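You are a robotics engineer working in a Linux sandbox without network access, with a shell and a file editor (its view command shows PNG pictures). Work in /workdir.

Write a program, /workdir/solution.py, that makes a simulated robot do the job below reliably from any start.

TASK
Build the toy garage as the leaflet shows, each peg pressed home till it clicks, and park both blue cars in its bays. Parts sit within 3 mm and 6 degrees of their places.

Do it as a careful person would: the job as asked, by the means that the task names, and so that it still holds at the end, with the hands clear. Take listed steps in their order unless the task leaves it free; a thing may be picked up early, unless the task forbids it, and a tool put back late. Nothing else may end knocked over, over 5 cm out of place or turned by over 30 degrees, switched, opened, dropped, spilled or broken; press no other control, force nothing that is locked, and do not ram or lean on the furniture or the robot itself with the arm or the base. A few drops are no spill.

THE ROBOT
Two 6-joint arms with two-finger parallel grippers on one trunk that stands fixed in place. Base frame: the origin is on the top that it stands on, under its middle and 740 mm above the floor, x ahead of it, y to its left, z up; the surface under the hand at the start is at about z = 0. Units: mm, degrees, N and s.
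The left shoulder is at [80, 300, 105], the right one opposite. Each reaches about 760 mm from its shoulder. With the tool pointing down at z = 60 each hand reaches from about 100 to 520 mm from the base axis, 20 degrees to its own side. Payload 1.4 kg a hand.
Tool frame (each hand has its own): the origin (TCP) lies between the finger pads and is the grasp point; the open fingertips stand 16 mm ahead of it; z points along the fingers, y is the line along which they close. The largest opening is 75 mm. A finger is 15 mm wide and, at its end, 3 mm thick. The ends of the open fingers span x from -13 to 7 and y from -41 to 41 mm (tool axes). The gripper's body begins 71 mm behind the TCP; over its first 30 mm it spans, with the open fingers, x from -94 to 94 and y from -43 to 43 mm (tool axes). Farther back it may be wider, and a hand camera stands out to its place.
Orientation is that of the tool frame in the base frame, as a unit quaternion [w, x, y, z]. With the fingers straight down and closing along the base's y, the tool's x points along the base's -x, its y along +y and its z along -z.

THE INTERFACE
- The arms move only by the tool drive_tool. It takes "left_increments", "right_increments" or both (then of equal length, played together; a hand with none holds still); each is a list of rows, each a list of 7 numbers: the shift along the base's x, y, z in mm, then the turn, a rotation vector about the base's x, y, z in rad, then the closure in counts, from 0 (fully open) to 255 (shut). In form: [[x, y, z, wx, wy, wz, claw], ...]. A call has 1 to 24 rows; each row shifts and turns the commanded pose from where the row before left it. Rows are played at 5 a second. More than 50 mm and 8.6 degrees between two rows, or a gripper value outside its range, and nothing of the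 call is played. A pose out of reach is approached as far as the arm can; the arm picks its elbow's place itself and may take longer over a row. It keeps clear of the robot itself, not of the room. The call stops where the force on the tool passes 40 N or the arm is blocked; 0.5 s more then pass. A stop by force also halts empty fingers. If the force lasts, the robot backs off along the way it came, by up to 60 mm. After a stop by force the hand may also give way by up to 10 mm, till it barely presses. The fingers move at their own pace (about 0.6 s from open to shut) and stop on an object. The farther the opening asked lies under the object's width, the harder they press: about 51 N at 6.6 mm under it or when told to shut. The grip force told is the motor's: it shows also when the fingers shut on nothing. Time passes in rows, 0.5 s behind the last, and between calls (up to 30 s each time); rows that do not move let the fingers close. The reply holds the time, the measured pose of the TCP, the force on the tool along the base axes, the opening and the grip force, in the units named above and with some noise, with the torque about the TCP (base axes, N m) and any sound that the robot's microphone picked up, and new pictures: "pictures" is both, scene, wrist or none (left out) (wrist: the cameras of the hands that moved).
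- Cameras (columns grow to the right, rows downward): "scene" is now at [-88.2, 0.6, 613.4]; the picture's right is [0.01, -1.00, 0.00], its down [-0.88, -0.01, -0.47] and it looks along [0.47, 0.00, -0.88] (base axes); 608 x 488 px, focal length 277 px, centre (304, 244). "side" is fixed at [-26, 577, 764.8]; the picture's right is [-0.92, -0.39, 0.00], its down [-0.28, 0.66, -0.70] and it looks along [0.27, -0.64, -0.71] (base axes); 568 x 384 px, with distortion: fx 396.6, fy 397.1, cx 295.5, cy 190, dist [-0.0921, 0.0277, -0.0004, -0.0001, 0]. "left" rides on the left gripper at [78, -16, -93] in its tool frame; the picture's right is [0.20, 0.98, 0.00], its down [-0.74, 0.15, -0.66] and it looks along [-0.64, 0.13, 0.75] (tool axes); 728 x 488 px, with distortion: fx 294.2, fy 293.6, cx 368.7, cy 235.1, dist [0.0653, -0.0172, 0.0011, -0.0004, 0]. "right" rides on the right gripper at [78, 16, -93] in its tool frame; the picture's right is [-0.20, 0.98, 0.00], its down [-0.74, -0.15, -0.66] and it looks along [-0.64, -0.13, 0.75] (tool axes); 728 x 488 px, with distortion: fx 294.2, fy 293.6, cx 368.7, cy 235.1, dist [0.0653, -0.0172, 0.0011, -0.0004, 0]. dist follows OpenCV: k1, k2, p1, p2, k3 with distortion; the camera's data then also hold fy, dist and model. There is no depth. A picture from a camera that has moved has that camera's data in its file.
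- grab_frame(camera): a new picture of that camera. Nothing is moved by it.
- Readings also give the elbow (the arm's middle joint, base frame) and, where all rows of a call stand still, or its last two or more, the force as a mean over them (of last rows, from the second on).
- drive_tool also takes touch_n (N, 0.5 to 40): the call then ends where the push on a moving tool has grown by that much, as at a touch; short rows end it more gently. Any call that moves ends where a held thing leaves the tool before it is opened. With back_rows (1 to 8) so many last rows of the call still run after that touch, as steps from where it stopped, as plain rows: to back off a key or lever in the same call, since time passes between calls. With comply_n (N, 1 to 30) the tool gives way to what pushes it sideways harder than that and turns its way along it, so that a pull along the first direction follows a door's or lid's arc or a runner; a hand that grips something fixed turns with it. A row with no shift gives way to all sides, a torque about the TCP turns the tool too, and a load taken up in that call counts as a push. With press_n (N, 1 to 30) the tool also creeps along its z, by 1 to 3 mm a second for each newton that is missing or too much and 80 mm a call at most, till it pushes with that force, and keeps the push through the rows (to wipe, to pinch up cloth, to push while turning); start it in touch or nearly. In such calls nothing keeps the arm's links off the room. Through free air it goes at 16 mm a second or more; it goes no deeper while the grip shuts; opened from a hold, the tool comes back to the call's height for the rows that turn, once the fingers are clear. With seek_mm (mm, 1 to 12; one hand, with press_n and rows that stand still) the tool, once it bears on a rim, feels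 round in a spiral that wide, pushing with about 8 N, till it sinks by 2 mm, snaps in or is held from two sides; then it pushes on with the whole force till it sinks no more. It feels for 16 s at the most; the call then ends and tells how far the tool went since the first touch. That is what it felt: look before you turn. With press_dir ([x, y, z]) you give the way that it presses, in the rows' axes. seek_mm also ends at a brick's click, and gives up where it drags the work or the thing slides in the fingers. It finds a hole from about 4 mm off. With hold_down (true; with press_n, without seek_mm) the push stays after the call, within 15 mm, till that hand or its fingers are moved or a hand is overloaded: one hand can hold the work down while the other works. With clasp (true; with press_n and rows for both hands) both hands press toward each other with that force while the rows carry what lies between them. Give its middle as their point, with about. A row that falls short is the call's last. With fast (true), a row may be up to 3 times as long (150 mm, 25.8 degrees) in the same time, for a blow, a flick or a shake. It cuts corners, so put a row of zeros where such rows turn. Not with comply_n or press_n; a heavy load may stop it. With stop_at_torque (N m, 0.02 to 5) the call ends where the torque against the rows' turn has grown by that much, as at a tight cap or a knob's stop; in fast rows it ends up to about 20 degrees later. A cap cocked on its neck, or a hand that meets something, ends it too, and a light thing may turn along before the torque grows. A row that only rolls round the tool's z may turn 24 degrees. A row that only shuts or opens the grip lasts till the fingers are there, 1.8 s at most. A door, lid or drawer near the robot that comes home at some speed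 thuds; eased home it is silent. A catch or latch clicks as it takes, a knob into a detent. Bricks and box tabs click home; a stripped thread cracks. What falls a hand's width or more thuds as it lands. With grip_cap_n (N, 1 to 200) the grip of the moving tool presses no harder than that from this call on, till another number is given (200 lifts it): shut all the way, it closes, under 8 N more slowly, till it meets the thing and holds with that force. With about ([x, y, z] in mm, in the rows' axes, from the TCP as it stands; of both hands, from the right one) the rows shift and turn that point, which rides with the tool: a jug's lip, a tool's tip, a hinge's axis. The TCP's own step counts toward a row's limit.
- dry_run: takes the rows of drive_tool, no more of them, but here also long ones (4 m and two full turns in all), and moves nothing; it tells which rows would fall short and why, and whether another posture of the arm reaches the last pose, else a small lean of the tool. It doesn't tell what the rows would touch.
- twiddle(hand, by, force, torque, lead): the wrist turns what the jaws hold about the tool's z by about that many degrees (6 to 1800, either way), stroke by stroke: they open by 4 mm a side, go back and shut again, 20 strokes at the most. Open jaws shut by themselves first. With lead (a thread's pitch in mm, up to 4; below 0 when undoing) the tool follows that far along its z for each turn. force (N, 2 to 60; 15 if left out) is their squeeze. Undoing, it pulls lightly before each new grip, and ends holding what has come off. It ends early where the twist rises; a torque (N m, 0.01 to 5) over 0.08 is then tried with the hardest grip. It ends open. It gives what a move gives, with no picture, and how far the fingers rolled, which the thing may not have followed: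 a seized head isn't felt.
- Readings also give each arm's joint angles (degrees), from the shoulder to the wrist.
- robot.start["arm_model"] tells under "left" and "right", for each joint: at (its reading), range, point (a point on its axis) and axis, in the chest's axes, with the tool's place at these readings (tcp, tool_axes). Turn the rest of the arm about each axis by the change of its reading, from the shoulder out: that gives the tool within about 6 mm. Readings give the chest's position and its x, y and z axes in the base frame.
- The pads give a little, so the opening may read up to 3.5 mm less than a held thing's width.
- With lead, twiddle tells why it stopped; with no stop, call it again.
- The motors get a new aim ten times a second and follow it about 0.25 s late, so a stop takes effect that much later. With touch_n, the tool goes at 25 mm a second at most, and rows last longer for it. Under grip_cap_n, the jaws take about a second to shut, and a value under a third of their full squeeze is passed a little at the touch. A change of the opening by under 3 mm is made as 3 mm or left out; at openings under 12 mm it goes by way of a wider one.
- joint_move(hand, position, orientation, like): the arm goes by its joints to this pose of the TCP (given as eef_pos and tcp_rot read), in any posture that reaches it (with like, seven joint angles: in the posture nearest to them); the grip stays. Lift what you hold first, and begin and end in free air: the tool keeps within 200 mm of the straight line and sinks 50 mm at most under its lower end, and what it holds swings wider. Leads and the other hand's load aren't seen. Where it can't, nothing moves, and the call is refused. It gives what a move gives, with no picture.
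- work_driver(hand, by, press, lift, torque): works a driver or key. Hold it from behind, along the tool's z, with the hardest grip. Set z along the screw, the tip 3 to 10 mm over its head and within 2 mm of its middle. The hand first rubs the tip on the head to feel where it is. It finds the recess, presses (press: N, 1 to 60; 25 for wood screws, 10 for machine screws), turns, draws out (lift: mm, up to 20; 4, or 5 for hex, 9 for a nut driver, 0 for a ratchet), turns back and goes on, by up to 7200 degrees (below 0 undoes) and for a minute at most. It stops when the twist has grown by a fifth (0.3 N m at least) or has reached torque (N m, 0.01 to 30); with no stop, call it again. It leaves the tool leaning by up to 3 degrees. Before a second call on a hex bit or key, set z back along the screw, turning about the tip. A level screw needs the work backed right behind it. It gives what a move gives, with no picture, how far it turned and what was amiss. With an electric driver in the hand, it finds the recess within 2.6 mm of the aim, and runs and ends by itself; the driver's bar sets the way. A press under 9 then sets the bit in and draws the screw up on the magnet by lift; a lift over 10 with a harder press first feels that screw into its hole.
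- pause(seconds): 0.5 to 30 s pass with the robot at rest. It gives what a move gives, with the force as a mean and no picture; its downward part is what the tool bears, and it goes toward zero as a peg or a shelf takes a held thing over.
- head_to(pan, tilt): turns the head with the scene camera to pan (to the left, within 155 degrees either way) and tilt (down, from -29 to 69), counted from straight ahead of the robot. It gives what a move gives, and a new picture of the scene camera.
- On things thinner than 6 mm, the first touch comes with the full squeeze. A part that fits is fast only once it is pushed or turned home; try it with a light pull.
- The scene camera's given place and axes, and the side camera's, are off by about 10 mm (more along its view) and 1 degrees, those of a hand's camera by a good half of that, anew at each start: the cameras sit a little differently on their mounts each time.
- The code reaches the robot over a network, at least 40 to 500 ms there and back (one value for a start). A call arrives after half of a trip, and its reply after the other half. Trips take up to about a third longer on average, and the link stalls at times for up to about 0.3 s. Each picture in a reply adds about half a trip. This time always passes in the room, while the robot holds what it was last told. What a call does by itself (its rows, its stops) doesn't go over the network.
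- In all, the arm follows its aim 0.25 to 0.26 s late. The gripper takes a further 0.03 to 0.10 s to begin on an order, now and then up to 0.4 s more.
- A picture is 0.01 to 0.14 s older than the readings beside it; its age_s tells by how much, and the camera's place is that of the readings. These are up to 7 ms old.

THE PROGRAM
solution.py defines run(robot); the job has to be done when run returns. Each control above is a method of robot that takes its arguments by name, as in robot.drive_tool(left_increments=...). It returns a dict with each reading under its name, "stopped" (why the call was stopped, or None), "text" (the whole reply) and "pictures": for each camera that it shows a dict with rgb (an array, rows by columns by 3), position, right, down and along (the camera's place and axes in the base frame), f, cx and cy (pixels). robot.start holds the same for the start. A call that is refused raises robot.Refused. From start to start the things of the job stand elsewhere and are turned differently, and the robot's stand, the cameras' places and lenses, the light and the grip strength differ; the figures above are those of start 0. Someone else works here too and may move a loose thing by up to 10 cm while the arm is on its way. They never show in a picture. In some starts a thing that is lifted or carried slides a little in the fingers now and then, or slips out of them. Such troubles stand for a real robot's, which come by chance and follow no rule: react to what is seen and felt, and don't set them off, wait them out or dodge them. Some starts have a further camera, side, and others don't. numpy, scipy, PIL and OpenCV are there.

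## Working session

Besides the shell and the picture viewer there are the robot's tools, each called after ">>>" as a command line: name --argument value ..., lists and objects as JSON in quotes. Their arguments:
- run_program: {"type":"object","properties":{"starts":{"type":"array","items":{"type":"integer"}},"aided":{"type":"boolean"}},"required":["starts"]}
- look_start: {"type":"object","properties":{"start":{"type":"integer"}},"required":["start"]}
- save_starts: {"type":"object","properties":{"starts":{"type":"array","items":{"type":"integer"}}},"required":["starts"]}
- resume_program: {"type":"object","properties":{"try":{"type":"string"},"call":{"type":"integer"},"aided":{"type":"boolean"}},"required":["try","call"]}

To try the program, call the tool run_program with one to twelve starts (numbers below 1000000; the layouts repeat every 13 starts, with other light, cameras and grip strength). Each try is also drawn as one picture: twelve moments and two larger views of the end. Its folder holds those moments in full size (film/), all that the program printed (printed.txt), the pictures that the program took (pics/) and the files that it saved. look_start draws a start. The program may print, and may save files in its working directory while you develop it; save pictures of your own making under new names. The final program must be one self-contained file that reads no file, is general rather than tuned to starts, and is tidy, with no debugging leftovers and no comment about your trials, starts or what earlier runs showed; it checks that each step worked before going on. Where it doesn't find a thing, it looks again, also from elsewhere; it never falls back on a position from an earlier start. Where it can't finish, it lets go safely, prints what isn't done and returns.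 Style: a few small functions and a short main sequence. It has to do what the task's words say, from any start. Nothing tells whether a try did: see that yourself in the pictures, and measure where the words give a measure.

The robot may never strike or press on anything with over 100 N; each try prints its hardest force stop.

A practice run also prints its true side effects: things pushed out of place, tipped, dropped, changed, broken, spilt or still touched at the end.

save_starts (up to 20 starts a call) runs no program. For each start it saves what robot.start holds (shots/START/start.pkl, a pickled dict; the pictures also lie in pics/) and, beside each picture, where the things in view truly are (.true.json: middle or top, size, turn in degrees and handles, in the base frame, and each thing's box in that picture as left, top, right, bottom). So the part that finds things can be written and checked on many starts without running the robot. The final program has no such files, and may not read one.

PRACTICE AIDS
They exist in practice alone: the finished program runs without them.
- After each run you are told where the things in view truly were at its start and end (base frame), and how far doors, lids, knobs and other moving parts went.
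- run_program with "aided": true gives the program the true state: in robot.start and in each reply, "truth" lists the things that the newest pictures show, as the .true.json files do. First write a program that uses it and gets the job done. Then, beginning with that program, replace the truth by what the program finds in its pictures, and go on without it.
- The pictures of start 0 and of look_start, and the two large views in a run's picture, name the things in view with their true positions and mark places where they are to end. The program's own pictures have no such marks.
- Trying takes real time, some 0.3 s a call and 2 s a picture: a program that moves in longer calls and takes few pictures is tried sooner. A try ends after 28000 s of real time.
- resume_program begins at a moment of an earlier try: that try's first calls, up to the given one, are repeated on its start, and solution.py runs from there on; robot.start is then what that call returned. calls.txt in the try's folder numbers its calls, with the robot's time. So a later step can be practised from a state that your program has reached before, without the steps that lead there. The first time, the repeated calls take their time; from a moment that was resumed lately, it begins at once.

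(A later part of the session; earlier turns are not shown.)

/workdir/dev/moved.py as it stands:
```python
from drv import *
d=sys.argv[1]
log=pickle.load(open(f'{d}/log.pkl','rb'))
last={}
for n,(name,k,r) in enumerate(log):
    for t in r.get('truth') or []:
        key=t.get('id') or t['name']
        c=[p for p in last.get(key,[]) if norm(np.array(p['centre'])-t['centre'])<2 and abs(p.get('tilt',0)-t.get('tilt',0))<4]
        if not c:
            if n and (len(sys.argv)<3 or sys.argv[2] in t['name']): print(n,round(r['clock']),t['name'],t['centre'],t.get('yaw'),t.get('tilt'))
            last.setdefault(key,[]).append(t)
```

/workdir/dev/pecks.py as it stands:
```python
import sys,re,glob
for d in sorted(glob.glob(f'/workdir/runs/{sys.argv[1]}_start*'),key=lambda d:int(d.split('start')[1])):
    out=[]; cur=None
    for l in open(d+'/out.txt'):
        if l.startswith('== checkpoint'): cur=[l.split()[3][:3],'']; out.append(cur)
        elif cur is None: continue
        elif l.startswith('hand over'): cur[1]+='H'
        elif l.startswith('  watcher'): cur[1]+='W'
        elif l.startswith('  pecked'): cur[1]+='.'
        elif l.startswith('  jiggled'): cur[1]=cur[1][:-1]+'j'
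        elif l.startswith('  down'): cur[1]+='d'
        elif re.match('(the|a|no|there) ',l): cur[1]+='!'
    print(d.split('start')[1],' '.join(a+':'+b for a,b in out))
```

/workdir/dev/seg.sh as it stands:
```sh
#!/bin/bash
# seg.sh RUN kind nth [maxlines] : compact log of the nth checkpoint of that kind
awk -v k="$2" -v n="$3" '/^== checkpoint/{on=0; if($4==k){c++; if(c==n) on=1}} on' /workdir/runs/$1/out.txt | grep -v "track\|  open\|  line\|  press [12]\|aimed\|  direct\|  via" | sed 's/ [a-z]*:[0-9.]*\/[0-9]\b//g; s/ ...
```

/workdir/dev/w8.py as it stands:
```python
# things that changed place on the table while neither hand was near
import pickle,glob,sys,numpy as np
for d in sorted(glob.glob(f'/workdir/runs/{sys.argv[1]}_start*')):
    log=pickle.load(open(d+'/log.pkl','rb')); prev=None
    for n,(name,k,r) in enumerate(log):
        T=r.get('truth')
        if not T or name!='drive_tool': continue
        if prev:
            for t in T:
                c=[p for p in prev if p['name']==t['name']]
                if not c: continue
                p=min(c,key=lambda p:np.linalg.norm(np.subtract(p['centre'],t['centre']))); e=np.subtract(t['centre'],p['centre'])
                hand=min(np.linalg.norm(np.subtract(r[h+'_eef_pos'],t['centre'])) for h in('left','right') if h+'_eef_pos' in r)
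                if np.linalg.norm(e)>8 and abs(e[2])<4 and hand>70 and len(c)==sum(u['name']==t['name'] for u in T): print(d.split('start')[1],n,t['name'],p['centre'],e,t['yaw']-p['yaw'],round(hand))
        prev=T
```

>>> run_program --starts '[26,28,29,31,32,33,34,36,37,38]' --aided true

```text
start 26: the program ran to its end; ended at 1185 s after 751 calls; force stops 0; side effects: none; picture: runs/024_start26/film.png
truly, at the start (base frame, mm): garage base middle [253.0, -2.0, 12.0], turned 46.0 degrees; parking deck middle [399.0, 291.0, 25.0], turned -90.0 degrees; mini coupe middle [240.0, -250.0, 17.0], turned -90.0 degrees; mini coupe middle [242.0, -386.0, 17.0], turned -132.0 degrees; fuel pump middle [361.0, -336.0, 12.0], turned -78.0 degrees; fuel pump middle [400.0, -392.0, 27.0], turned -90.0 degrees; pillar middle [465.0, -218.0, 45.0], turned -90.0 degrees; pillar middle [465.0, -276.0, 45.0], turned -90.0 degrees; pillar middle [465.0, -334.0, 45.0], turned -90.0 degrees; pillar middle [465.0, -392.0, 45.0], turned -90.0 degrees; garage ramp middle [254.0, 289.0, 45.0], turned -90.0 degrees; lamp post middle [400.0, -218.0, 38.0], turned -90.0 degrees; lamp post middle [400.0, -276.0, 38.0], turned -90.0 degrees; parking sign middle [330.0, -392.0, 36.0], turned -90.0 degrees; railing middle [328.0, -234.0, 9.0], turned 103.0 degrees; railing middle [294.0, -270.0, 16.0], turned -90.0 degrees
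truly, at the end (base frame, mm): garage base middle [253.0, -2.0, 12.0], turned 46.0 degrees; parking deck middle [209.0, -47.0, 95.0], turned 46.0 degrees; mini coupe middle [184.0, -24.0, 103.0], turned 44.0 degrees; mini coupe middle [233.0, -70.0, 103.0], turned 45.0 degrees; fuel pump middle [193.0, -63.0, 37.0], turned 45.0 degrees; fuel pump middle [227.0, -29.0, 37.0], turned -135.0 degrees; pillar middle [216.0, -137.0, 55.0], turned 135.0 degrees; pillar middle [119.0, -42.0, 55.0], turned 135.0 degrees; pillar middle [301.0, -50.0, 55.0], turned -135.0 degrees; pillar middle [204.0, 45.0, 55.0], turned 136.0 degrees; garage ramp middle [306.0, 52.0, 55.0], turned 46.0 degrees; lamp post middle [137.0, -62.0, 124.0], turned 45.0 degrees; lamp post middle [195.0, -120.0, 124.0], turned -44.0 degrees; parking sign middle [166.0, -91.0, 122.0], turned 45.0 degrees; railing middle [158.0, 4.0, 102.0], turned -134.0 degrees; railing middle [261.0, -97.0, 102.0], turned -134.0 degrees

start 28: the program ran to its end; ended at 1542 s after 894 calls; force stops 0; side effects: none; picture: runs/024_start28/film.png
truly, at the start (base frame, mm): garage base middle [393.0, 190.0, 12.0], turned -98.0 degrees; parking deck middle [400.0, 490.0, 25.0], turned -90.0 degrees; mini coupe middle [240.0, -50.0, 17.0], turned -90.0 degrees; mini coupe middle [263.0, -195.0, 17.0], turned -32.0 degrees; fuel pump middle [385.0, -121.0, 12.0], turned -178.0 degrees; fuel pump middle [412.0, -214.0, 13.0], turned 94.0 degrees; pillar middle [465.0, -18.0, 45.0], turned -90.0 degrees; pillar middle [465.0, -76.0, 45.0], turned -90.0 degrees; pillar middle [465.0, -134.0, 45.0], turned -90.0 degrees; pillar middle [465.0, -192.0, 45.0], turned -90.0 degrees; garage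 ramp middle [252.0, 516.0, 28.0], turned -77.0 degrees; lamp post middle [400.0, -18.0, 38.0], turned -90.0 degrees; lamp post middle [400.0, -76.0, 38.0], turned -90.0 degrees; parking sign middle [330.0, -192.0, 36.0], turned -90.0 degrees; railing middle [202.0, 40.0, 5.0], turned -1.0 degrees; railing middle [220.0, -126.0, 9.0], turned 100.0 degrees
truly, at the end (base frame, mm): garage base middle [392.0, 190.0, 12.0], turned -98.0 degrees; parking deck middle [400.0, 251.0, 95.0], turned -98.0 degrees; mini coupe middle [434.0, 245.0, 103.0], turned -99.0 degrees; mini coupe middle [368.0, 256.0, 103.0], turned -99.0 degrees; fuel pump middle [404.0, 274.0, 37.0], turned 82.0 degrees; fuel pump middle [398.0, 227.0, 37.0], turned -98.0 degrees; pillar middle [477.0, 301.0, 55.0], turned -8.0 degrees; pillar middle [460.0, 181.0, 55.0], turned -9.0 degrees; pillar middle [342.0, 321.0, 55.0], turned 81.0 degrees; pillar middle [325.0, 200.0, 55.0], turned -8.0 degrees; garage ramp middle [382.0, 114.0, 55.0], turned -98.0 degrees; lamp post middle [450.0, 306.0, 124.0], turned -9.0 degrees; lamp post middle [369.0, 318.0, 124.0], turned -9.0 degrees; parking sign middle [409.0, 312.0, 122.0], turned 82.0 degrees; railing middle [472.0, 241.0, 102.0], turned -98.0 degrees; railing middle [329.0, 261.0, 102.0], turned -98.0 degrees

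start 29: the program ran to its end; ended at 1712 s after 1102 calls; force stops 0; side effects: none; picture: runs/024_start29/film.png
truly, at the start (base frame, mm): garage base middle [322.0, 212.0, 12.0], turned -16.0 degrees; parking deck middle [378.0, 489.0, 25.0], turned -90.0 degrees; mini coupe middle [221.0, -19.0, 17.0], turned -102.0 degrees; mini coupe middle [240.0, -155.0, 17.0], turned -90.0 degrees; fuel pump middle [391.0, -142.0, 12.0], turned -166.0 degrees; fuel pump middle [400.0, -192.0, 27.0], turned -90.0 degrees; pillar middle [465.0, -18.0, 45.0], turned -90.0 degrees; pillar middle [465.0, -76.0, 45.0], turned -90.0 degrees; pillar middle [465.0, -134.0, 45.0], turned -90.0 degrees; pillar middle [465.0, -192.0, 45.0], turned -90.0 degrees; garage ramp middle [233.0, 489.0, 45.0], turned -90.0 degrees; lamp post middle [400.0, -18.0, 38.0], turned -90.0 degrees; lamp post middle [400.0, -76.0, 38.0], turned -90.0 degrees; parking sign middle [330.0, -192.0, 36.0], turned -90.0 degrees; railing middle [330.0, -12.0, 9.0], turned 162.0 degrees; railing middle [295.0, -129.0, 9.0], turned 93.0 degrees
truly, at the end (base frame, mm): garage base middle [320.0, 213.0, 12.0], turned -16.0 degrees; parking deck middle [262.0, 231.0, 95.0], turned -16.0 degrees; mini coupe middle [253.0, 198.0, 103.0], turned -17.0 degrees; mini coupe middle [272.0, 264.0, 103.0], turned -17.0 degrees; fuel pump middle [285.0, 223.0, 37.0], turned -16.0 degrees; fuel pump middle [239.0, 237.0, 37.0], turned 164.0 degrees; pillar middle [339.0, 278.0, 55.0], turned -16.0 degrees; pillar middle [301.0, 148.0, 55.0], turned -16.0 degrees; pillar middle [222.0, 312.0, 55.0], turned 75.0 degrees; pillar middle [184.0, 182.0, 55.0], turned -106.0 degrees; garage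 ramp middle [394.0, 191.0, 55.0], turned -17.0 degrees; lamp post middle [214.0, 287.0, 124.0], turned -16.0 degrees; lamp post middle [191.0, 209.0, 124.0], turned 75.0 degrees; parking sign middle [203.0, 248.0, 122.0], turned 164.0 degrees; railing middle [283.0, 300.0, 102.0], turned -16.0 degrees; railing middle [242.0, 162.0, 102.0], turned 164.0 degrees

start 31: the program ran to its end; ended at 2519 s after 1415 calls; force stops 2, the hardest at 40 N; side effects: none; picture: runs/024_start31/film.png
truly, at the start (base frame, mm): garage base middle [311.0, 198.0, 12.0], turned -176.0 degrees; parking deck middle [384.0, 490.0, 25.0], turned 83.0 degrees; mini coupe middle [240.0, -50.0, 17.0], turned -90.0 degrees; mini coupe middle [246.0, -187.0, 17.0], turned 11.0 degrees; fuel pump middle [277.0, 41.0, 8.0], turned -106.0 degrees; fuel pump middle [315.0, -155.0, 12.0], turned -86.0 degrees; pillar middle [465.0, -18.0, 45.0], turned -90.0 degrees; pillar middle [465.0, -76.0, 45.0], turned -90.0 degrees; pillar middle [465.0, -134.0, 45.0], turned -90.0 degrees; pillar middle [465.0, -192.0, 45.0], turned -90.0 degrees; garage ramp middle [228.0, 510.0, 45.0], turned -85.0 degrees; lamp post middle [400.0, -18.0, 38.0], turned -90.0 degrees; lamp post middle [400.0, -76.0, 38.0], turned -90.0 degrees; parking sign middle [330.0, -192.0, 36.0], turned -90.0 degrees; railing middle [342.0, -70.0, 16.0], turned -90.0 degrees; railing middle [294.0, -70.0, 16.0], turned -90.0 degrees
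truly, at the end (base frame, mm): garage base middle [368.0, 174.0, 12.0], turned -180.0 degrees; parking deck middle [429.0, 174.0, 95.0], turned -180.0 degrees; mini coupe middle [240.0, -50.0, 17.0], turned -90.0 degrees; mini coupe middle [246.0, -187.0, 17.0], turned 11.0 degrees; fuel pump middle [405.0, 174.0, 37.0], turned 0.0 degrees; fuel pump middle [453.0, 174.0, 37.0], turned 0.0 degrees; pillar middle [491.0, 107.0, 55.0], turned -179.0 degrees; pillar middle [490.0, 243.0, 55.0], turned -90.0 degrees; pillar middle [369.0, 106.0, 55.0], turned -89.0 degrees; pillar middle [368.0, 242.0, 55.0], turned 1.0 degrees; garage ramp middle [193.0, 514.0, 15.0], turned -135.0 degrees; lamp post middle [400.0, -17.0, 38.0], turned -90.0 degrees; lamp post middle [400.0, -75.0, 38.0], turned -90.0 degrees; parking sign middle [330.0, -191.0, 36.0], turned -90.0 degrees; railing middle [342.0, -69.0, 16.0], turned -90.0 degrees; railing middle [294.0, -69.0, 16.0], turned -90.0 degrees

start 32: the program ran to its end; ended at 689 s after 405 calls; force stops 0; side effects: none; picture: runs/024_start32/film.png
truly, at the start (base frame, mm): garage base middle [297.0, 262.0, 12.0], turned -95.0 degrees; parking deck middle [354.0, 547.0, 25.0], turned -7.0 degrees; mini coupe middle [190.0, 0.0, 17.0], turned -90.0 degrees; mini coupe middle [0.0, -114.0, 13.0], turned 8.0 degrees; fuel pump middle [266.0, 52.0, 12.0], turned -81.0 degrees; fuel pump middle [350.0, -142.0, 27.0], turned -90.0 degrees; pillar middle [415.0, 32.0, 45.0], turned -90.0 degrees; pillar middle [415.0, -26.0, 45.0], turned -90.0 degrees; pillar middle [415.0, -84.0, 45.0], turned -90.0 degrees; pillar middle [415.0, -142.0, 45.0], turned -90.0 degrees; garage ramp middle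 [198.0, 586.0, 28.0], turned -87.0 degrees; lamp post middle [350.0, 32.0, 38.0], turned -90.0 degrees; lamp post middle [350.0, -26.0, 38.0], turned -90.0 degrees; parking sign middle [280.0, -142.0, 36.0], turned -90.0 degrees; railing middle [367.0, 101.0, 5.0], turned 14.0 degrees; railing middle [202.0, -107.0, 9.0], turned 114.0 degrees
truly, at the end (base frame, mm): garage base middle [293.0, 261.0, 12.0], turned -94.0 degrees; parking deck middle [354.0, 547.0, 25.0], turned -7.0 degrees; mini coupe middle [190.0, 0.0, 17.0], turned -90.0 degrees; mini coupe middle [0.0, -114.0, 13.0], turned 8.0 degrees; fuel pump middle [296.0, 298.0, 37.0], turned 86.0 degrees; fuel pump middle [299.0, 346.0, 37.0], turned 85.0 degrees; pillar middle [408.0, 322.0, 16.0], turned -4.0 degrees; pillar middle [370.0, 378.0, 55.0], turned 86.0 degrees; pillar middle [361.0, 256.0, 55.0], turned 86.0 degrees; pillar middle [234.0, 387.0, 55.0], turned 85.0 degrees; garage ramp middle [198.0, 586.0, 28.0], turned -87.0 degrees; lamp post middle [350.0, 32.0, 38.0], turned -90.0 degrees; lamp post middle [350.0, -26.0, 38.0], turned -90.0 degrees; parking sign middle [280.0, -142.0, 36.0], turned -90.0 degrees; railing middle [367.0, 101.0, 5.0], turned 14.0 degrees; railing middle [202.0, -107.0, 9.0], turned 114.0 degrees

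start 33: the program ran to its end; ended at 1195 s after 727 calls; force stops 0; side effects: none; picture: runs/024_start33/film.png
truly, at the start (base frame, mm): garage base middle [241.0, 129.0, 12.0], turned -177.0 degrees; parking deck middle [383.0, 416.0, 25.0], turned -83.0 degrees; mini coupe middle [240.0, -100.0, 17.0], turned -90.0 degrees; mini coupe middle [174.0, -176.0, 13.0], turned -86.0 degrees; fuel pump middle [380.0, -167.0, 12.0], turned 173.0 degrees; fuel pump middle [372.0, -245.0, 12.0], turned 180.0 degrees; pillar middle [465.0, -68.0, 45.0], turned -90.0 degrees; pillar middle [465.0, -126.0, 45.0], turned -90.0 degrees; pillar middle [465.0, -184.0, 45.0], turned -90.0 degrees; pillar middle [465.0, -242.0, 45.0], turned -90.0 degrees; garage ramp middle [239.0, 396.0, 45.0], turned -83.0 degrees; lamp post middle [400.0, -68.0, 38.0], turned -90.0 degrees; lamp post middle [400.0, -126.0, 38.0], turned -90.0 degrees; parking sign middle [330.0, -242.0, 36.0], turned -90.0 degrees; railing middle [348.0, -209.0, 9.0], turned -2.0 degrees; railing middle [294.0, -120.0, 16.0], turned -90.0 degrees
truly, at the end (base frame, mm): garage base middle [240.0, 129.0, 12.0], turned -177.0 degrees; parking deck middle [301.0, 132.0, 95.0], turned -177.0 degrees; mini coupe middle [303.0, 98.0, 103.0], turned -177.0 degrees; mini coupe middle [174.0, -176.0, 13.0], turned -86.0 degrees; fuel pump middle [276.0, 131.0, 37.0], turned -177.0 degrees; fuel pump middle [324.0, 133.0, 37.0], turned 3.0 degrees; pillar middle [358.0, 203.0, 55.0], turned -88.0 degrees; pillar middle [243.0, 61.0, 55.0], turned -177.0 degrees; pillar middle [365.0, 67.0, 55.0], turned -87.0 degrees; pillar middle [236.0, 197.0, 55.0], turned 93.0 degrees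; garage ramp middle [163.0, 125.0, 55.0], turned -177.0 degrees; lamp post middle [365.0, 94.0, 124.0], turned -177.0 degrees; lamp post middle [360.0, 176.0, 124.0], turned -87.0 degrees; parking sign middle [363.0, 135.0, 122.0], turned 3.0 degrees; railing middle [348.0, -209.0, 9.0], turned -2.0 degrees; railing middle [294.0, -120.0, 16.0], turned -90.0 degrees

start 34: the program ran to its end; ended at 1654 s after 1036 calls; force stops 0; side effects: none; picture: runs/024_start34/film.png
truly, at the start (base frame, mm): garage base middle [297.0, 231.0, 12.0], turned 161.0 degrees; parking deck middle [400.0, 490.0, 25.0], turned -90.0 degrees; mini coupe middle [240.0, -50.0, 17.0], turned -90.0 degrees; mini coupe middle [240.0, -155.0, 17.0], turned -90.0 degrees; fuel pump middle [334.0, -131.0, 12.0], turned 97.0 degrees; fuel pump middle [424.0, 52.0, 8.0], turned -132.0 degrees; pillar middle [465.0, -18.0, 45.0], turned -90.0 degrees; pillar middle [465.0, -76.0, 45.0], turned -90.0 degrees; pillar middle [465.0, -134.0, 45.0], turned -90.0 degrees; pillar middle [465.0, -192.0, 45.0], turned -90.0 degrees; garage ramp middle [260.0, 473.0, 28.0], turned 74.0 degrees; lamp post middle [400.0, -18.0, 38.0], turned -90.0 degrees; lamp post middle [400.0, -76.0, 38.0], turned -90.0 degrees; parking sign middle [330.0, -192.0, 36.0], turned -90.0 degrees; railing middle [199.0, 54.0, 5.0], turned -1.0 degrees; railing middle [142.0, -156.0, 5.0], turned 138.0 degrees
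truly, at the end (base frame, mm): garage base middle [296.0, 230.0, 12.0], turned 161.0 degrees; parking deck middle [353.0, 211.0, 95.0], turned 161.0 degrees; mini coupe middle [364.0, 244.0, 103.0], turned 160.0 degrees; mini coupe middle [341.0, 180.0, 103.0], turned 160.0 degrees; fuel pump middle [376.0, 203.0, 37.0], turned -19.0 degrees; pillar middle [433.0, 255.0, 55.0], turned 161.0 degrees; pillar middle [389.0, 126.0, 55.0], turned 161.0 degrees; pillar middle [318.0, 295.0, 55.0], turned 71.0 degrees; pillar middle [274.0, 166.0, 55.0], turned -19.0 degrees; garage ramp middle [224.0, 256.0, 55.0], turned 161.0 degrees; lamp post middle [426.0, 229.0, 124.0], turned -19.0 degrees; lamp post middle [398.0, 152.0, 124.0], turned 71.0 degrees; parking sign middle [412.0, 191.0, 122.0], turned -19.0 degrees; railing middle [330.0, 143.0, 102.0], turned 160.0 degrees; railing middle [377.0, 279.0, 102.0], turned 161.0 degrees; deck tray middle [350.0, 490.0, 7.0], turned -90.0 degrees

start 36: the program ran to its end; ended at 1221 s after 814 calls; force stops 0; side effects: none; picture: runs/024_start36/film.png
truly, at the start (base frame, mm): garage base middle [333.0, 193.0, 12.0], turned 86.0 degrees; parking deck middle [380.0, 491.0, 25.0], turned -172.0 degrees; mini coupe middle [233.0, -36.0, 17.0], turned -136.0 degrees; mini coupe middle [68.0, -142.0, 13.0], turned 126.0 degrees; fuel pump middle [376.0, -143.0, 12.0], turned 85.0 degrees; fuel pump middle [414.0, -168.0, 12.0], turned -63.0 degrees; pillar middle [465.0, -18.0, 45.0], turned -90.0 degrees; pillar middle [465.0, -76.0, 45.0], turned -90.0 degrees; pillar middle [465.0, -134.0, 45.0], turned -90.0 degrees; pillar middle [465.0, -192.0, 45.0], turned -90.0 degrees; garage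 ramp middle [255.0, 489.0, 45.0], turned -90.0 degrees; lamp post middle [400.0, -18.0, 38.0], turned -90.0 degrees; lamp post middle [400.0, -76.0, 38.0], turned -90.0 degrees; parking sign middle [330.0, -192.0, 36.0], turned -90.0 degrees; railing middle [346.0, -15.0, 9.0], turned 157.0 degrees; railing middle [278.0, -121.0, 9.0], turned 143.0 degrees
truly, at the end (base frame, mm): garage base middle [332.0, 192.0, 12.0], turned 85.0 degrees; parking deck middle [327.0, 131.0, 95.0], turned 85.0 degrees; mini coupe middle [361.0, 129.0, 103.0], turned 85.0 degrees; mini coupe middle [68.0, -142.0, 13.0], turned 126.0 degrees; fuel pump middle [329.0, 155.0, 37.0], turned -94.0 degrees; fuel pump middle [325.0, 107.0, 37.0], turned 86.0 degrees; pillar middle [400.0, 186.0, 55.0], turned 175.0 degrees; pillar middle [264.0, 197.0, 55.0], turned 85.0 degrees; pillar middle [390.0, 65.0, 55.0], turned -95.0 degrees; pillar middle [254.0, 76.0, 55.0], turned 85.0 degrees; garage ramp middle [338.0, 268.0, 55.0], turned 85.0 degrees; lamp post middle [362.0, 66.0, 124.0], turned -94.0 degrees; lamp post middle [280.0, 73.0, 124.0], turned 175.0 degrees; parking sign middle [321.0, 69.0, 122.0], turned -95.0 degrees; railing middle [346.0, -15.0, 9.0], turned 157.0 degrees; railing middle [278.0, -121.0, 9.0], turned 143.0 degrees

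start 37: the program ran to its end; ended at 2084 s after 1019 calls; force stops 0; side effects: none; picture: runs/024_start37/film.png
truly, at the start (base frame, mm): garage base middle [265.0, -189.0, 12.0], turned 82.0 degrees; parking deck middle [400.0, 90.0, 25.0], turned -90.0 degrees; mini coupe middle [240.0, -450.0, 17.0], turned -90.0 degrees; mini coupe middle [46.0, -577.0, 13.0], turned -137.0 degrees; fuel pump middle [260.0, -362.0, 8.0], turned 91.0 degrees; fuel pump middle [362.0, -535.0, 12.0], turned 145.0 degrees; pillar middle [465.0, -418.0, 45.0], turned -90.0 degrees; pillar middle [465.0, -476.0, 45.0], turned -90.0 degrees; pillar middle [465.0, -534.0, 45.0], turned -90.0 degrees; pillar middle [465.0, -592.0, 45.0], turned -90.0 degrees; garage ramp middle [243.0, 96.0, 28.0], turned -89.0 degrees; lamp post middle [400.0, -418.0, 38.0], turned -90.0 degrees; lamp post middle [400.0, -476.0, 38.0], turned -90.0 degrees; parking sign middle [330.0, -592.0, 36.0], turned -90.0 degrees; railing middle [360.0, -440.0, 9.0], turned 100.0 degrees; railing middle [127.0, -459.0, 5.0], turned -47.0 degrees
truly, at the end (base frame, mm): garage base middle [264.0, -190.0, 12.0], turned 82.0 degrees; parking deck middle [255.0, -250.0, 95.0], turned 82.0 degrees; mini coupe middle [222.0, -246.0, 103.0], turned 82.0 degrees; mini coupe middle [289.0, -255.0, 103.0], turned 82.0 degrees; fuel pump middle [252.0, -274.0, 37.0], turned 82.0 degrees; fuel pump middle [259.0, -226.0, 37.0], turned 82.0 degrees; pillar middle [331.0, -199.0, 55.0], turned 82.0 degrees; pillar middle [314.0, -320.0, 55.0], turned 172.0 degrees; pillar middle [197.0, -180.0, 55.0], turned -98.0 degrees; pillar middle [179.0, -301.0, 55.0], turned -9.0 degrees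; garage ramp middle [275.0, -114.0, 55.0], turned 81.0 degrees; lamp post middle [206.0, -306.0, 124.0], turned -8.0 degrees; lamp post middle [287.0, -317.0, 124.0], turned -98.0 degrees; parking sign middle [247.0, -311.0, 122.0], turned -98.0 degrees; railing middle [327.0, -260.0, 102.0], turned -98.0 degrees; railing middle [184.0, -240.0, 102.0], turned -98.0 degrees

start 38: the program ran to its end; ended at 1794 s after 915 calls; force stops 0; side effects: none; picture: runs/024_start38/film.png
truly, at the start (base frame, mm): garage base middle [308.0, -191.0, 12.0], turned -149.0 degrees; parking deck middle [400.0, 90.0, 25.0], turned -90.0 degrees; mini coupe middle [240.0, -450.0, 17.0], turned -90.0 degrees; mini coupe middle [70.0, -558.0, 13.0], turned 90.0 degrees; fuel pump middle [414.0, -522.0, 12.0], turned 8.0 degrees; fuel pump middle [351.0, -556.0, 12.0], turned 98.0 degrees; pillar middle [465.0, -418.0, 45.0], turned -90.0 degrees; pillar middle [465.0, -476.0, 45.0], turned -90.0 degrees; pillar middle [465.0, -534.0, 45.0], turned -90.0 degrees; pillar middle [465.0, -592.0, 45.0], turned -90.0 degrees; garage ramp middle [255.0, 89.0, 45.0], turned -90.0 degrees; lamp post middle [400.0, -418.0, 38.0], turned -90.0 degrees; lamp post middle [400.0, -476.0, 38.0], turned -90.0 degrees; parking sign middle [330.0, -592.0, 36.0], turned -90.0 degrees; railing middle [342.0, -470.0, 16.0], turned -90.0 degrees; railing middle [227.0, -518.0, 9.0], turned -70.0 degrees
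truly, at the end (base frame, mm): garage base middle [308.0, -191.0, 12.0], turned -149.0 degrees; parking deck middle [360.0, -160.0, 95.0], turned -148.0 degrees; mini coupe middle [341.0, -132.0, 103.0], turned -147.0 degrees; mini coupe middle [377.0, -190.0, 103.0], turned -148.0 degrees; fuel pump middle [339.0, -172.0, 37.0], turned -148.0 degrees; fuel pump middle [380.0, -147.0, 37.0], turned -149.0 degrees; pillar middle [343.0, -250.0, 55.0], turned -149.0 degrees; pillar middle [447.0, -186.0, 55.0], turned 121.0 degrees; pillar middle [377.0, -70.0, 55.0], turned -148.0 degrees; pillar middle [272.0, -133.0, 55.0], turned 31.0 degrees; garage ramp middle [242.0, -231.0, 55.0], turned -149.0 degrees; lamp post middle [391.0, -92.0, 124.0], turned 32.0 degrees; lamp post middle [434.0, -162.0, 124.0], turned 122.0 degrees; parking sign middle [412.0, -127.0, 122.0], turned 32.0 degrees; railing middle [398.0, -221.0, 102.0], turned 32.0 degrees; railing middle [322.0, -99.0, 102.0], turned 31.0 degrees
```

```bash
cd /workdir; cat > dev/mis.sh <<'E'
#!/bin/bash
for d in /workdir/runs/$1_start*; do echo "--- ${d##*start}"; grep -v "^ \|^==\|^pick\|^seat\|^hand over\|^The garage\|^cpu" $d/out.txt | uniq -c | cut -c1-170; done
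python /workdir/dev/pecks.py $1
E
chmod +x dev/mis.sh; dev/mis.sh 024; python dev/w8.py 024
```

```text
--- 26
      1 the left arm was stopped: stopped in row 11 (left hand): the held thing left the tool; the commanded pose is now the measured one
--- 28
      1 a railing is not where it was
--- 29
      1 a lamp is not where it was
--- 31
      1 a ramp is not where it was
      2 the ramp does not go home
      1 the left arm was stopped: stopped in row 5 (left hand): the force on the tool passed its limit at 40 N (the readings are from after the stop); the commanded pose 
      1 the left hand does not see what it is to take
      1 the ramp does not go home
      1 the left arm was stopped: stopped in row 6 (left hand): the force on the tool passed its limit at 40 N (the readings are from after the stop); the commanded pose 
      1 the right arm cannot go that way
      1 the ramp does not go home
      1 Giving up: the ramp does not go home. Not in place: ramp, sign, lamp, lamp, car, car, railing, railing
--- 32
      1 the left arm was stopped: stopped in row 7 (left hand): the held thing left the tool; the commanded pose is now the measured one
      9 no way to take a pillar to its place
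      1 Giving up: no way to take a pillar to its place. Not in place: pillar, deck, ramp, sign, lamp, lamp, car, car, railing, railing
--- 33
      9 no way to take a car to its place
      1 Giving up: no way to take a car to its place. Not in place: car, railing, railing
--- 34
      1 the left hand has met something
      1 a ramp is not where it was
      1 no free way for the left arm
--- 36
      1 the left arm was stopped: stopped in row 22 (left hand): the held thing left the tool; the commanded pose is now the measured one
      1 the left arm was stopped: stopped in row 4 (left hand): the held thing left the tool; the commanded pose is now the measured one
      9 the left arm cannot go that way
      1 Giving up: the left arm cannot go that way. Not in place: car, railing, railing
--- 37
      1 the right arm was stopped: stopped in row 7 (right hand): the held thing left the tool; the commanded pose is now the measured one
--- 38
26 pum:.d pum:H.d pil:jjd pil:j.d pil:.d pil:.d dec:! dec:W.d ram:.d sig:.d lam:.d lam:.d car:. car:. rai:.d rai:Hjd
28 pum:H.d pum:H.d pil:.d pil:.d pil:j.d pil:HH.d dec:W.d ram:HH.d sig:.d lam:jd lam:.d car:. car:. rai:Hjd rai:! rai:HW.d
29 pum:H.d pum:HHH.d pil:.d pil:.d pil:HHj.d pil:HHjjd dec:W.d ram:HHj.d sig:HH.d lam:.d lam:! lam:HW.d car:. car:. rai:Hj.d rai:H.d
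31 pum:H.d pum:Hj.d pil:jd pil:jd pil:.d pil:HH.d dec:HWjjd ram:HH! ram:HHW.d.d.d.d.d.d! ram:W.d.d.d.d.d.d! ram:W! ram:HH! ram:HW.d.d.d.d.d.d! ram:W! ram:H! ram:HHW.d.d.d.d.d.d!
32 pum:.d pum:HjjWj.d pil:! pil:W.d pil:.d pil:jd pil:! pil:! pil:! pil:! pil:! pil:! pil:! pil:! pil:!
33 pum:H.d pum:H.d pil:jd pil:jd pil:jd pil:HHH.d dec:Wjd ram:j.d sig:HHjd lam:jjd lam:jd car:. car:! car:! car:! car:! car:! car:! car:! car:! car:!
34 pum:H.d pum:H.d pil:jd pil:.d pil:.d pil:HH.d dec:Wj.d ram:! ram:! ram:HH! ram:W.d sig:.d lam:.d lam:.d car:HH. car:HH. rai:H.d rai:H.d
36 pum:H! pum:HW.d pum:H.d pil:jd pil:jd pil:! pil:HHW.d pil:.d dec:W.d ram:j.d sig:.d lam:.d lam:.d car:. car:! car:! car:! car:! car:! car:! car:! car:! car:!
37 pum:HH.d pum:HH.d pil:.d pil:.d pil:.d pil:HH.d dec:H! dec:W.d ram:H.d sig:.d lam:.d lam:.d car:. car:. rai:HHjd rai:HHjjW.d
38 pum:HH.d pum:HHjjW.d pil:.d pil:jd pil:jjW.d pil:.d dec:W.d ram:jd sig:.d lam:.d lam:.d car:. car:HH. rai:jd rai:HHjd
28 803 railing [220.0, -126.0, 9.0] [ 61. -23.   0.] 0.0 93
28 804 railing [281.0, -149.0, 9.0] [ 29. -12.   0.] 2.0 111
31 1189 garage base [316.0, 196.0, 12.0] [ 27. -14.   0.] 355.0 138
31 1189 parking deck [377.0, 200.0, 95.0] [ 28. -20.   2.] 355.0 156
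31 1189 fuel pump [401.0, 202.0, 37.0] [-21. -20.   0.] -5.0 151
31 1189 fuel pump [401.0, 202.0, 37.0] [ 27. -21.   0.] -5.0 194
31 1189 pillar [442.0, 136.0, 55.0] [ 21. -24.   0.] 355.0 234
31 1189 pillar [433.0, 272.0, 55.0] [ 34. -24.   0.] -5.0 232
31 1189 pillar [320.0, 128.0, 55.0] [ 21. -14.   0.] -5.0 132
31 1189 pillar [311.0, 264.0, 55.0] [ 34. -14.   0.] -6.0 127
31 1197 garage base [343.0, 182.0, 12.0] [ 7. -6.  0.] -359.0 118
31 1197 parking deck [405.0, 180.0, 97.0] [ 7. -5. -1.] -359.0 153
31 1197 fuel pump [380.0, 182.0, 37.0] [ 7. -6.  0.] 2.0 137
31 1197 fuel pump [428.0, 180.0, 37.0] [ 7. -4.  0.] 2.0 183
31 1197 pillar [464.0, 112.0, 55.0] [ 8. -4.  0.] -359.0 229
31 1197 pillar [342.0, 114.0, 55.0] [ 8. -6.  0.] 1.0 125
31 1203 garage base [350.0, 176.0, 12.0] [14. -2.  0.] 1.0 124
31 1203 parking deck [412.0, 175.0, 95.0] [12.  0.  0.] 1.0 157
31 1203 fuel pump [387.0, 176.0, 37.0] [14. -2.  0.] 0.0 144
31 1203 fuel pump [435.0, 176.0, 37.0] [14. -1.  0.] 0.0 189
31 1203 pillar [472.0, 108.0, 55.0] [14. -1.  0.] 1.0 234
31 1203 pillar [472.0, 244.0, 55.0] [13. -1.  0.] 1.0 229
31 1203 pillar [350.0, 108.0, 55.0] [14. -2.  0.] 1.0 127
31 1203 pillar [350.0, 244.0, 55.0] [13. -2.  0.] 0.0 119
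34 460 garage ramp [260.0, 473.0, 28.0] [52. -3.  0.] 23.0 120
36 31 garage ramp [255.0, 489.0, 45.0] [-26.  37.   0.] 2.0 148
```

```bash
cd /workdir; dev/seg.sh 024_start31 ramp 1 45; dev/seg.sh 024_start31 ramp 2 62; python dev/moved.py runs/024_start31 "garage ramp" | head -12
```

```text
== checkpoint 483 ramp cpu 89 clock 913.5
pick ramp [225.42 525.99 0.01] left 55 [-0.04 0.27 -0.96]
 [490] look left [6.96 1.26 -4.17 -0.21 -1.05 -2.16] ramp:0.93/181 
 [493] look left [-2.18 0.02 -0.56 -0.35 -0.31 0. ] ramp:0.96/152 
 at grasp [-0.28 -0.74 -0.53 0.15 -0.25 0.99] [0. -0.6 1.3]
 gap 47.0 48 [-0.5 0.8 0.1]
 [503] load left 0.90 slid [3.1 0.16 0.39 -0.16 -0.05 -0.61] truth-mine [-3.99 17.64 38.29] tilt 0/148
hand over 296 [-7.75 6.17 98.92 52.32 -47.94 -13.05]
 [508] load left 0.84 slid [2.92 0.19 0.48 -0.27 0.13 -0.66] truth-mine [16.9 -28.19 20.59] tilt 48/123
 [512] look right [-9.2 8.92 9.62 1.38 -0.18 -0.8 ] ramp:0.60/205
 [515] look right [-2.21 -0.45 3.33 -0.28 0.46 -0.27] ramp:0.68/138
 at grasp [-0.2 0.77 -0.84 -0.29 0.52 -0.14] [-1.3 -0.6 -0.1]
 gap 38.1 42 [-1.2 0.7 0.7]
 [529] load right 0.77 slid [-0.28 -0.65 0.56 0.52 -0.46 0.46] truth-mine [15.46 -29.07 21. ] tilt 49/122
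hand over 61 [45.96 0.81 105.07 16.29 16.05 -22.57]
 [532] load right 0.76 slid [-0.56 -0.5 0.58 0.63 -0.47 0.2 ] truth-mine [35.36 -23.43 -5.75] tilt 90/76
 [536] look left [-0.75 -2.06 3.25 -3.12 0.23 -1.63] ramp:0.69/278
 [539] look left [5.91 -0.37 10.99 0.11 0.18 -0.13] ramp:0.91/137
 at grasp [-0.54 -0.79 -0.35 0.05 -0.4 -0.02] [-2.2 0.4 0.3]
 gap 47.8 48 [0.1 -0.1 0.1]
 [552] load left 0.78 slid [-4.34 -1.17 -8.1 -0.9 -0.35 -0.3 ] truth-mine [35.07 -13.25 -7.94] tilt 90/77
a ramp is not where it was
 search [140. 498.55 15. ] 0 {'ramp': 1} 0
 search [180. 538.55 15. ] 1 {'ramp': 1} 0
 search [100. 458.55 15. ] 0 {'ramp': 1} 0
 search [260. 498.55 15. ] 1 {'ramp': 1} 0
 search [159.14 507.21 41.08] 1 {'ramp': 1} 1
 search [166.68 508.36 11.4 ] 1 {'ramp': 1} 1
 search [167.45 508.55 6.18] 1 {'ramp': 1} 1
 search [20. 618.55 15. ] 1 {'ramp': 1} 1
== checkpoint 592 ramp cpu 109 clock 1127.5
pick ramp [166.69 508.17 6.97] left 163 [0.1 -0.03 -0.99]
 [598] look left [0.87 -2.93 -2.51 0.01 -1.04 -0.55]  ramp:0.94/152
 [601] look left [-4.67 -1.7 -5.17 -0.94 0.3 -0.1 ]  ramp:0.90/146
 at grasp [0.56 0.63 -3.59 -0.58 -0.02 -0.22] [-2.5 1.5 7.8]
 gap 47.5 48 [-1.4 0.6 -0.3]
 [611] load left 0.91 slid [-2.57 0.18 1.53 -0.1 0.85 1.03] truth-mine [-5.6 3.41 42.59] tilt 12/159
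hand over 356 [-29.4 -20.49 123.64 56.68 -14.81 -107.59]
 [616] load left 0.92 slid [-2.56 0.23 1.47 -0.17 0.99 0.88] truth-mine [6.32 -13.8 36.3 ] tilt 26/164
 [620] look right [1.36 2.67 -2.45 1.1 -0.07 2.23] ramp:0.75/205
 [623] look right [-0.05 -0.76 0.83 -0.08 1.8 -0.51] ramp:0.79/103
 at grasp [-0.26 0.39 1.19 -0.05 -0.24 -0.1 ] [0.1 -1.5 0.8]
 gap 35.9 42 [0.8 0.8 -0.1]
 [634] load right 0.64 slid [-9.02 0.05 0.21 -0.17 5.13 -1.05] truth-mine [13.92 -14.84 36.43] tilt 27/164
hand over 40 [76.38 -19.11 122.28 29.48 -38.64 -90.13]
 [639] load right 0.65 slid [-7.97 -0.03 0.01 -0.04 4.4 -0.94] truth-mine [7.42 31.39 -23.61] tilt 147/59
 [643] look left [-18.71 8.78 -3.82 -0.33 -0.12 1.92] ramp:0.91/74
 [646] look left [0.14 -0.66 -0.2 0.8 -0.38 0.25] ramp:0.79/84
 at grasp [-0.09 0.88 -0.76 0.14 0.15 -0.09] [-0.3 0.3 0.9]
 gap 47.5 48 [1.2 -0.9 1.1]
 [658] load left 0.73 slid [-0.47 0.28 1.08 -0.27 -0.91 0.1 ] truth-mine [7.38 31. -22.04] tilt 147/59
seat left [0.24 0.01 -0.97] [-26.69 0.28 45.59 -178.36 -0.1 22.05]
 watcher 367 [-74.09 -235.91 95.76] 1.0 0.49
 [665] look right [-2.03 -0.3 2.58 0.17 0.08 -0.22] base:0.69/233 pillar:0.96/96 pillar:0.94/88 pillar:0.45/47 pump:0.68/34 pump:0.72/86
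 [666] look left [0.78 0.12 -1.03 -0.4 0.3 -0.05] base:0.99/97 pillar:0.98/42 pillar:0.98/41
 [666] load left 0.76 slid [-1.08 0.47 1.3 -0.26 -0.41 -0.12] truth-mine [-22.29 -1.22 -32.86] tilt 150/3
 cross 0.72 [15.01 1.38 6.89] [8.58 0.65 2.16]
 [666] load left 0.72 slid [-1.08 0.47 1.3 -0.26 -0.41 -0.12] truth-mine [-13.69 -1.09 -35.02] tilt 150/3
 off [-28.23 -15.65 57.37] [0.12 3.21 1.45]
 [669] look right [-0.48 0.2 -0.15 0.03 0.11 0.07] base:0.50/172 pillar:0.94/96 pillar:0.98/88 pump:0.55/33 pump:0.59/85
 [670] look left [5.02 -0.38 0.67 -0.25 -0.11 -0.05] base:0.99/101 pillar:0.86/70 pillar:0.91/47
 [670] load left 0.73 slid [-1.17 0.48 1.28 -0.45 -0.5 -0.15] truth-mine [-24.61 -0.75 -30.78] tilt 148/1
 cross 0.73 [11.7 1.4 6.97] [6.63 0.72 2.65]
 [670] load left 0.73 slid [-1.17 0.48 1.28 -0.45 -0.5 -0.15] truth-mine [-17.95 -0.41 -33.44] tilt 148/1
 off [1.8 1.06 15.28] [0.4 0.32 0.28]
 pecked [-2.73 0.84 3.82] [-1.5 0.2 -0.2]
 down [-0.81 0.33 -0.01] [1.7 -0.4 0.4]
 press 31 [-6.84 3.2 -5.59] [-0.6 0. 23.9]
 [687] look right [-0.08 -0.09 0.16 0.03 -0.13 0.03] base:0.51/177 pillar:0.94/96 pillar:0.97/88 pump:0.62/34 pump:0.78/86
 [688] look left [6.01 -0.17 2.11 -0.09 -0.01 -0.04] base:0.98/104 pillar:0.88/68 pillar:0.97/37
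 [688] load left 0.75 slid [-1.22 0.47 1.32 -0.29 -0.45 -0.15] truth-mine [-24.75 -1.29 -31.3 ] tilt 148/0
 cross 0.71 [11.5 -2.1 8.86] [7.41 0.66 2.43]
 [688] load left 0.71 slid [-1.22 0.47 1.32 -0.29 -0.45 -0.15] truth-mine [-17.32 -1.06 -33.73] tilt 148/0
 off [-3.38 1.11 12.55] [-0.01 0.24 0.04]
 pecked [-2.29 0.46 4.15] [-0.8 1.2 0.6]
 down [0.38 -0.07 0.48] [1.5 -0.7 -0.5]
 press 31 [-7.89 3.45 -6.56] [0.8 -0.4 23.4]
 [704] look right [-0.46 -0.57 0.04 0.03 0.02 0.1 ] base:0.51/177 pillar:0.96/96 pillar:0.98/88 pump:0.52/33 pump:0.72/86
 [705] look left [6.43 -0.38 0.7 0.02 0.11 -0.02] base:0.98/104 pillar:0.94/63 pillar:0.95/41
 [705] load left 0.75 slid [-1.21 0.48 1.29 -0.28 -0.45 -0.18] truth-mine [-24.19 -0.48 -31.72] tilt 148/1
 cross 0.75 [11.01 2.44 6.24] [5.93 0.76 2.72]
 [705] load left 0.75 slid [-1.21 0.48 1.29 -0.28 -0.45 -0.18] truth-mine [-18.23 -0.07 -34.44] tilt 148/1
 off [-3.81 0.04 14.26] [0.08 0.59 0.03]
 pecked [-2.9 0.31 3.61] [-1.5 -0.5 0.1]
 down [-1.35 -1.43 0.35] [1.4 0.2 1.1]
 press 31 [-8.13 2.15 -6.1 ] [0.7 -0.6 24.5]
 [722] look right [-0.66 -0.95 0.27 0. 0.05 0.1 ] base:0.51/176 pillar:0.94/96 pillar:0.99/88 pump:0.69/32 pump:0.84/86
 [723] look left [5.56 -0.38 1.38 0.07 -0.04 0.02] base:0.96/105 pillar:0.92/59 pillar:0.95/41
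 [723] load left 0.75 slid [-1.3 0.48 1.29 -0.25 -0.4 -0.21] truth-mine [-24.48 -0.86 -30.91] tilt 148/1
 cross 0.72 [11.16 2.19 6.39] [6.12 0.77 2.66]
 [723] load left 0.72 slid [-1.3 0.48 1.29 -0.25 -0.4 -0.21] truth-mine [-18.33 -0.45 -33.58] tilt 148/1
 off [-4.91 -0.59 14.48] [-0.19 0.58 -0.1 ]
502 954 garage ramp [227.0, 508.0, 79.0] -85.0 0
505 962 garage ramp [306.0, 142.0, 227.0] 168.0 48
507 964 garage ramp [327.0, 138.0, 171.0] 167.0 48
522 989 garage ramp [328.0, 138.0, 173.0] 167.0 48
531 1007 garage ramp [350.0, 71.0, 173.0] -124.0 90
545 1032 garage ramp [351.0, 70.0, 175.0] -124.0 90
554 1051 garage ramp [197.0, 510.0, 150.0] -6.0 27
556 1054 garage ramp [197.0, 510.0, 59.0] -7.0 3
558 1057 garage ramp [185.0, 499.0, 63.0] -6.0 1
559 1058 garage ramp [185.0, 498.0, 60.0] -5.0 1
560 1060 garage ramp [185.0, 499.0, 55.0] -5.0 1
561 1061 garage ramp [184.0, 500.0, 53.0] -5.0 1Exception ignored on flushing sys.stdout:
BrokenPipeError: [Errno 32] Broken pipe
```

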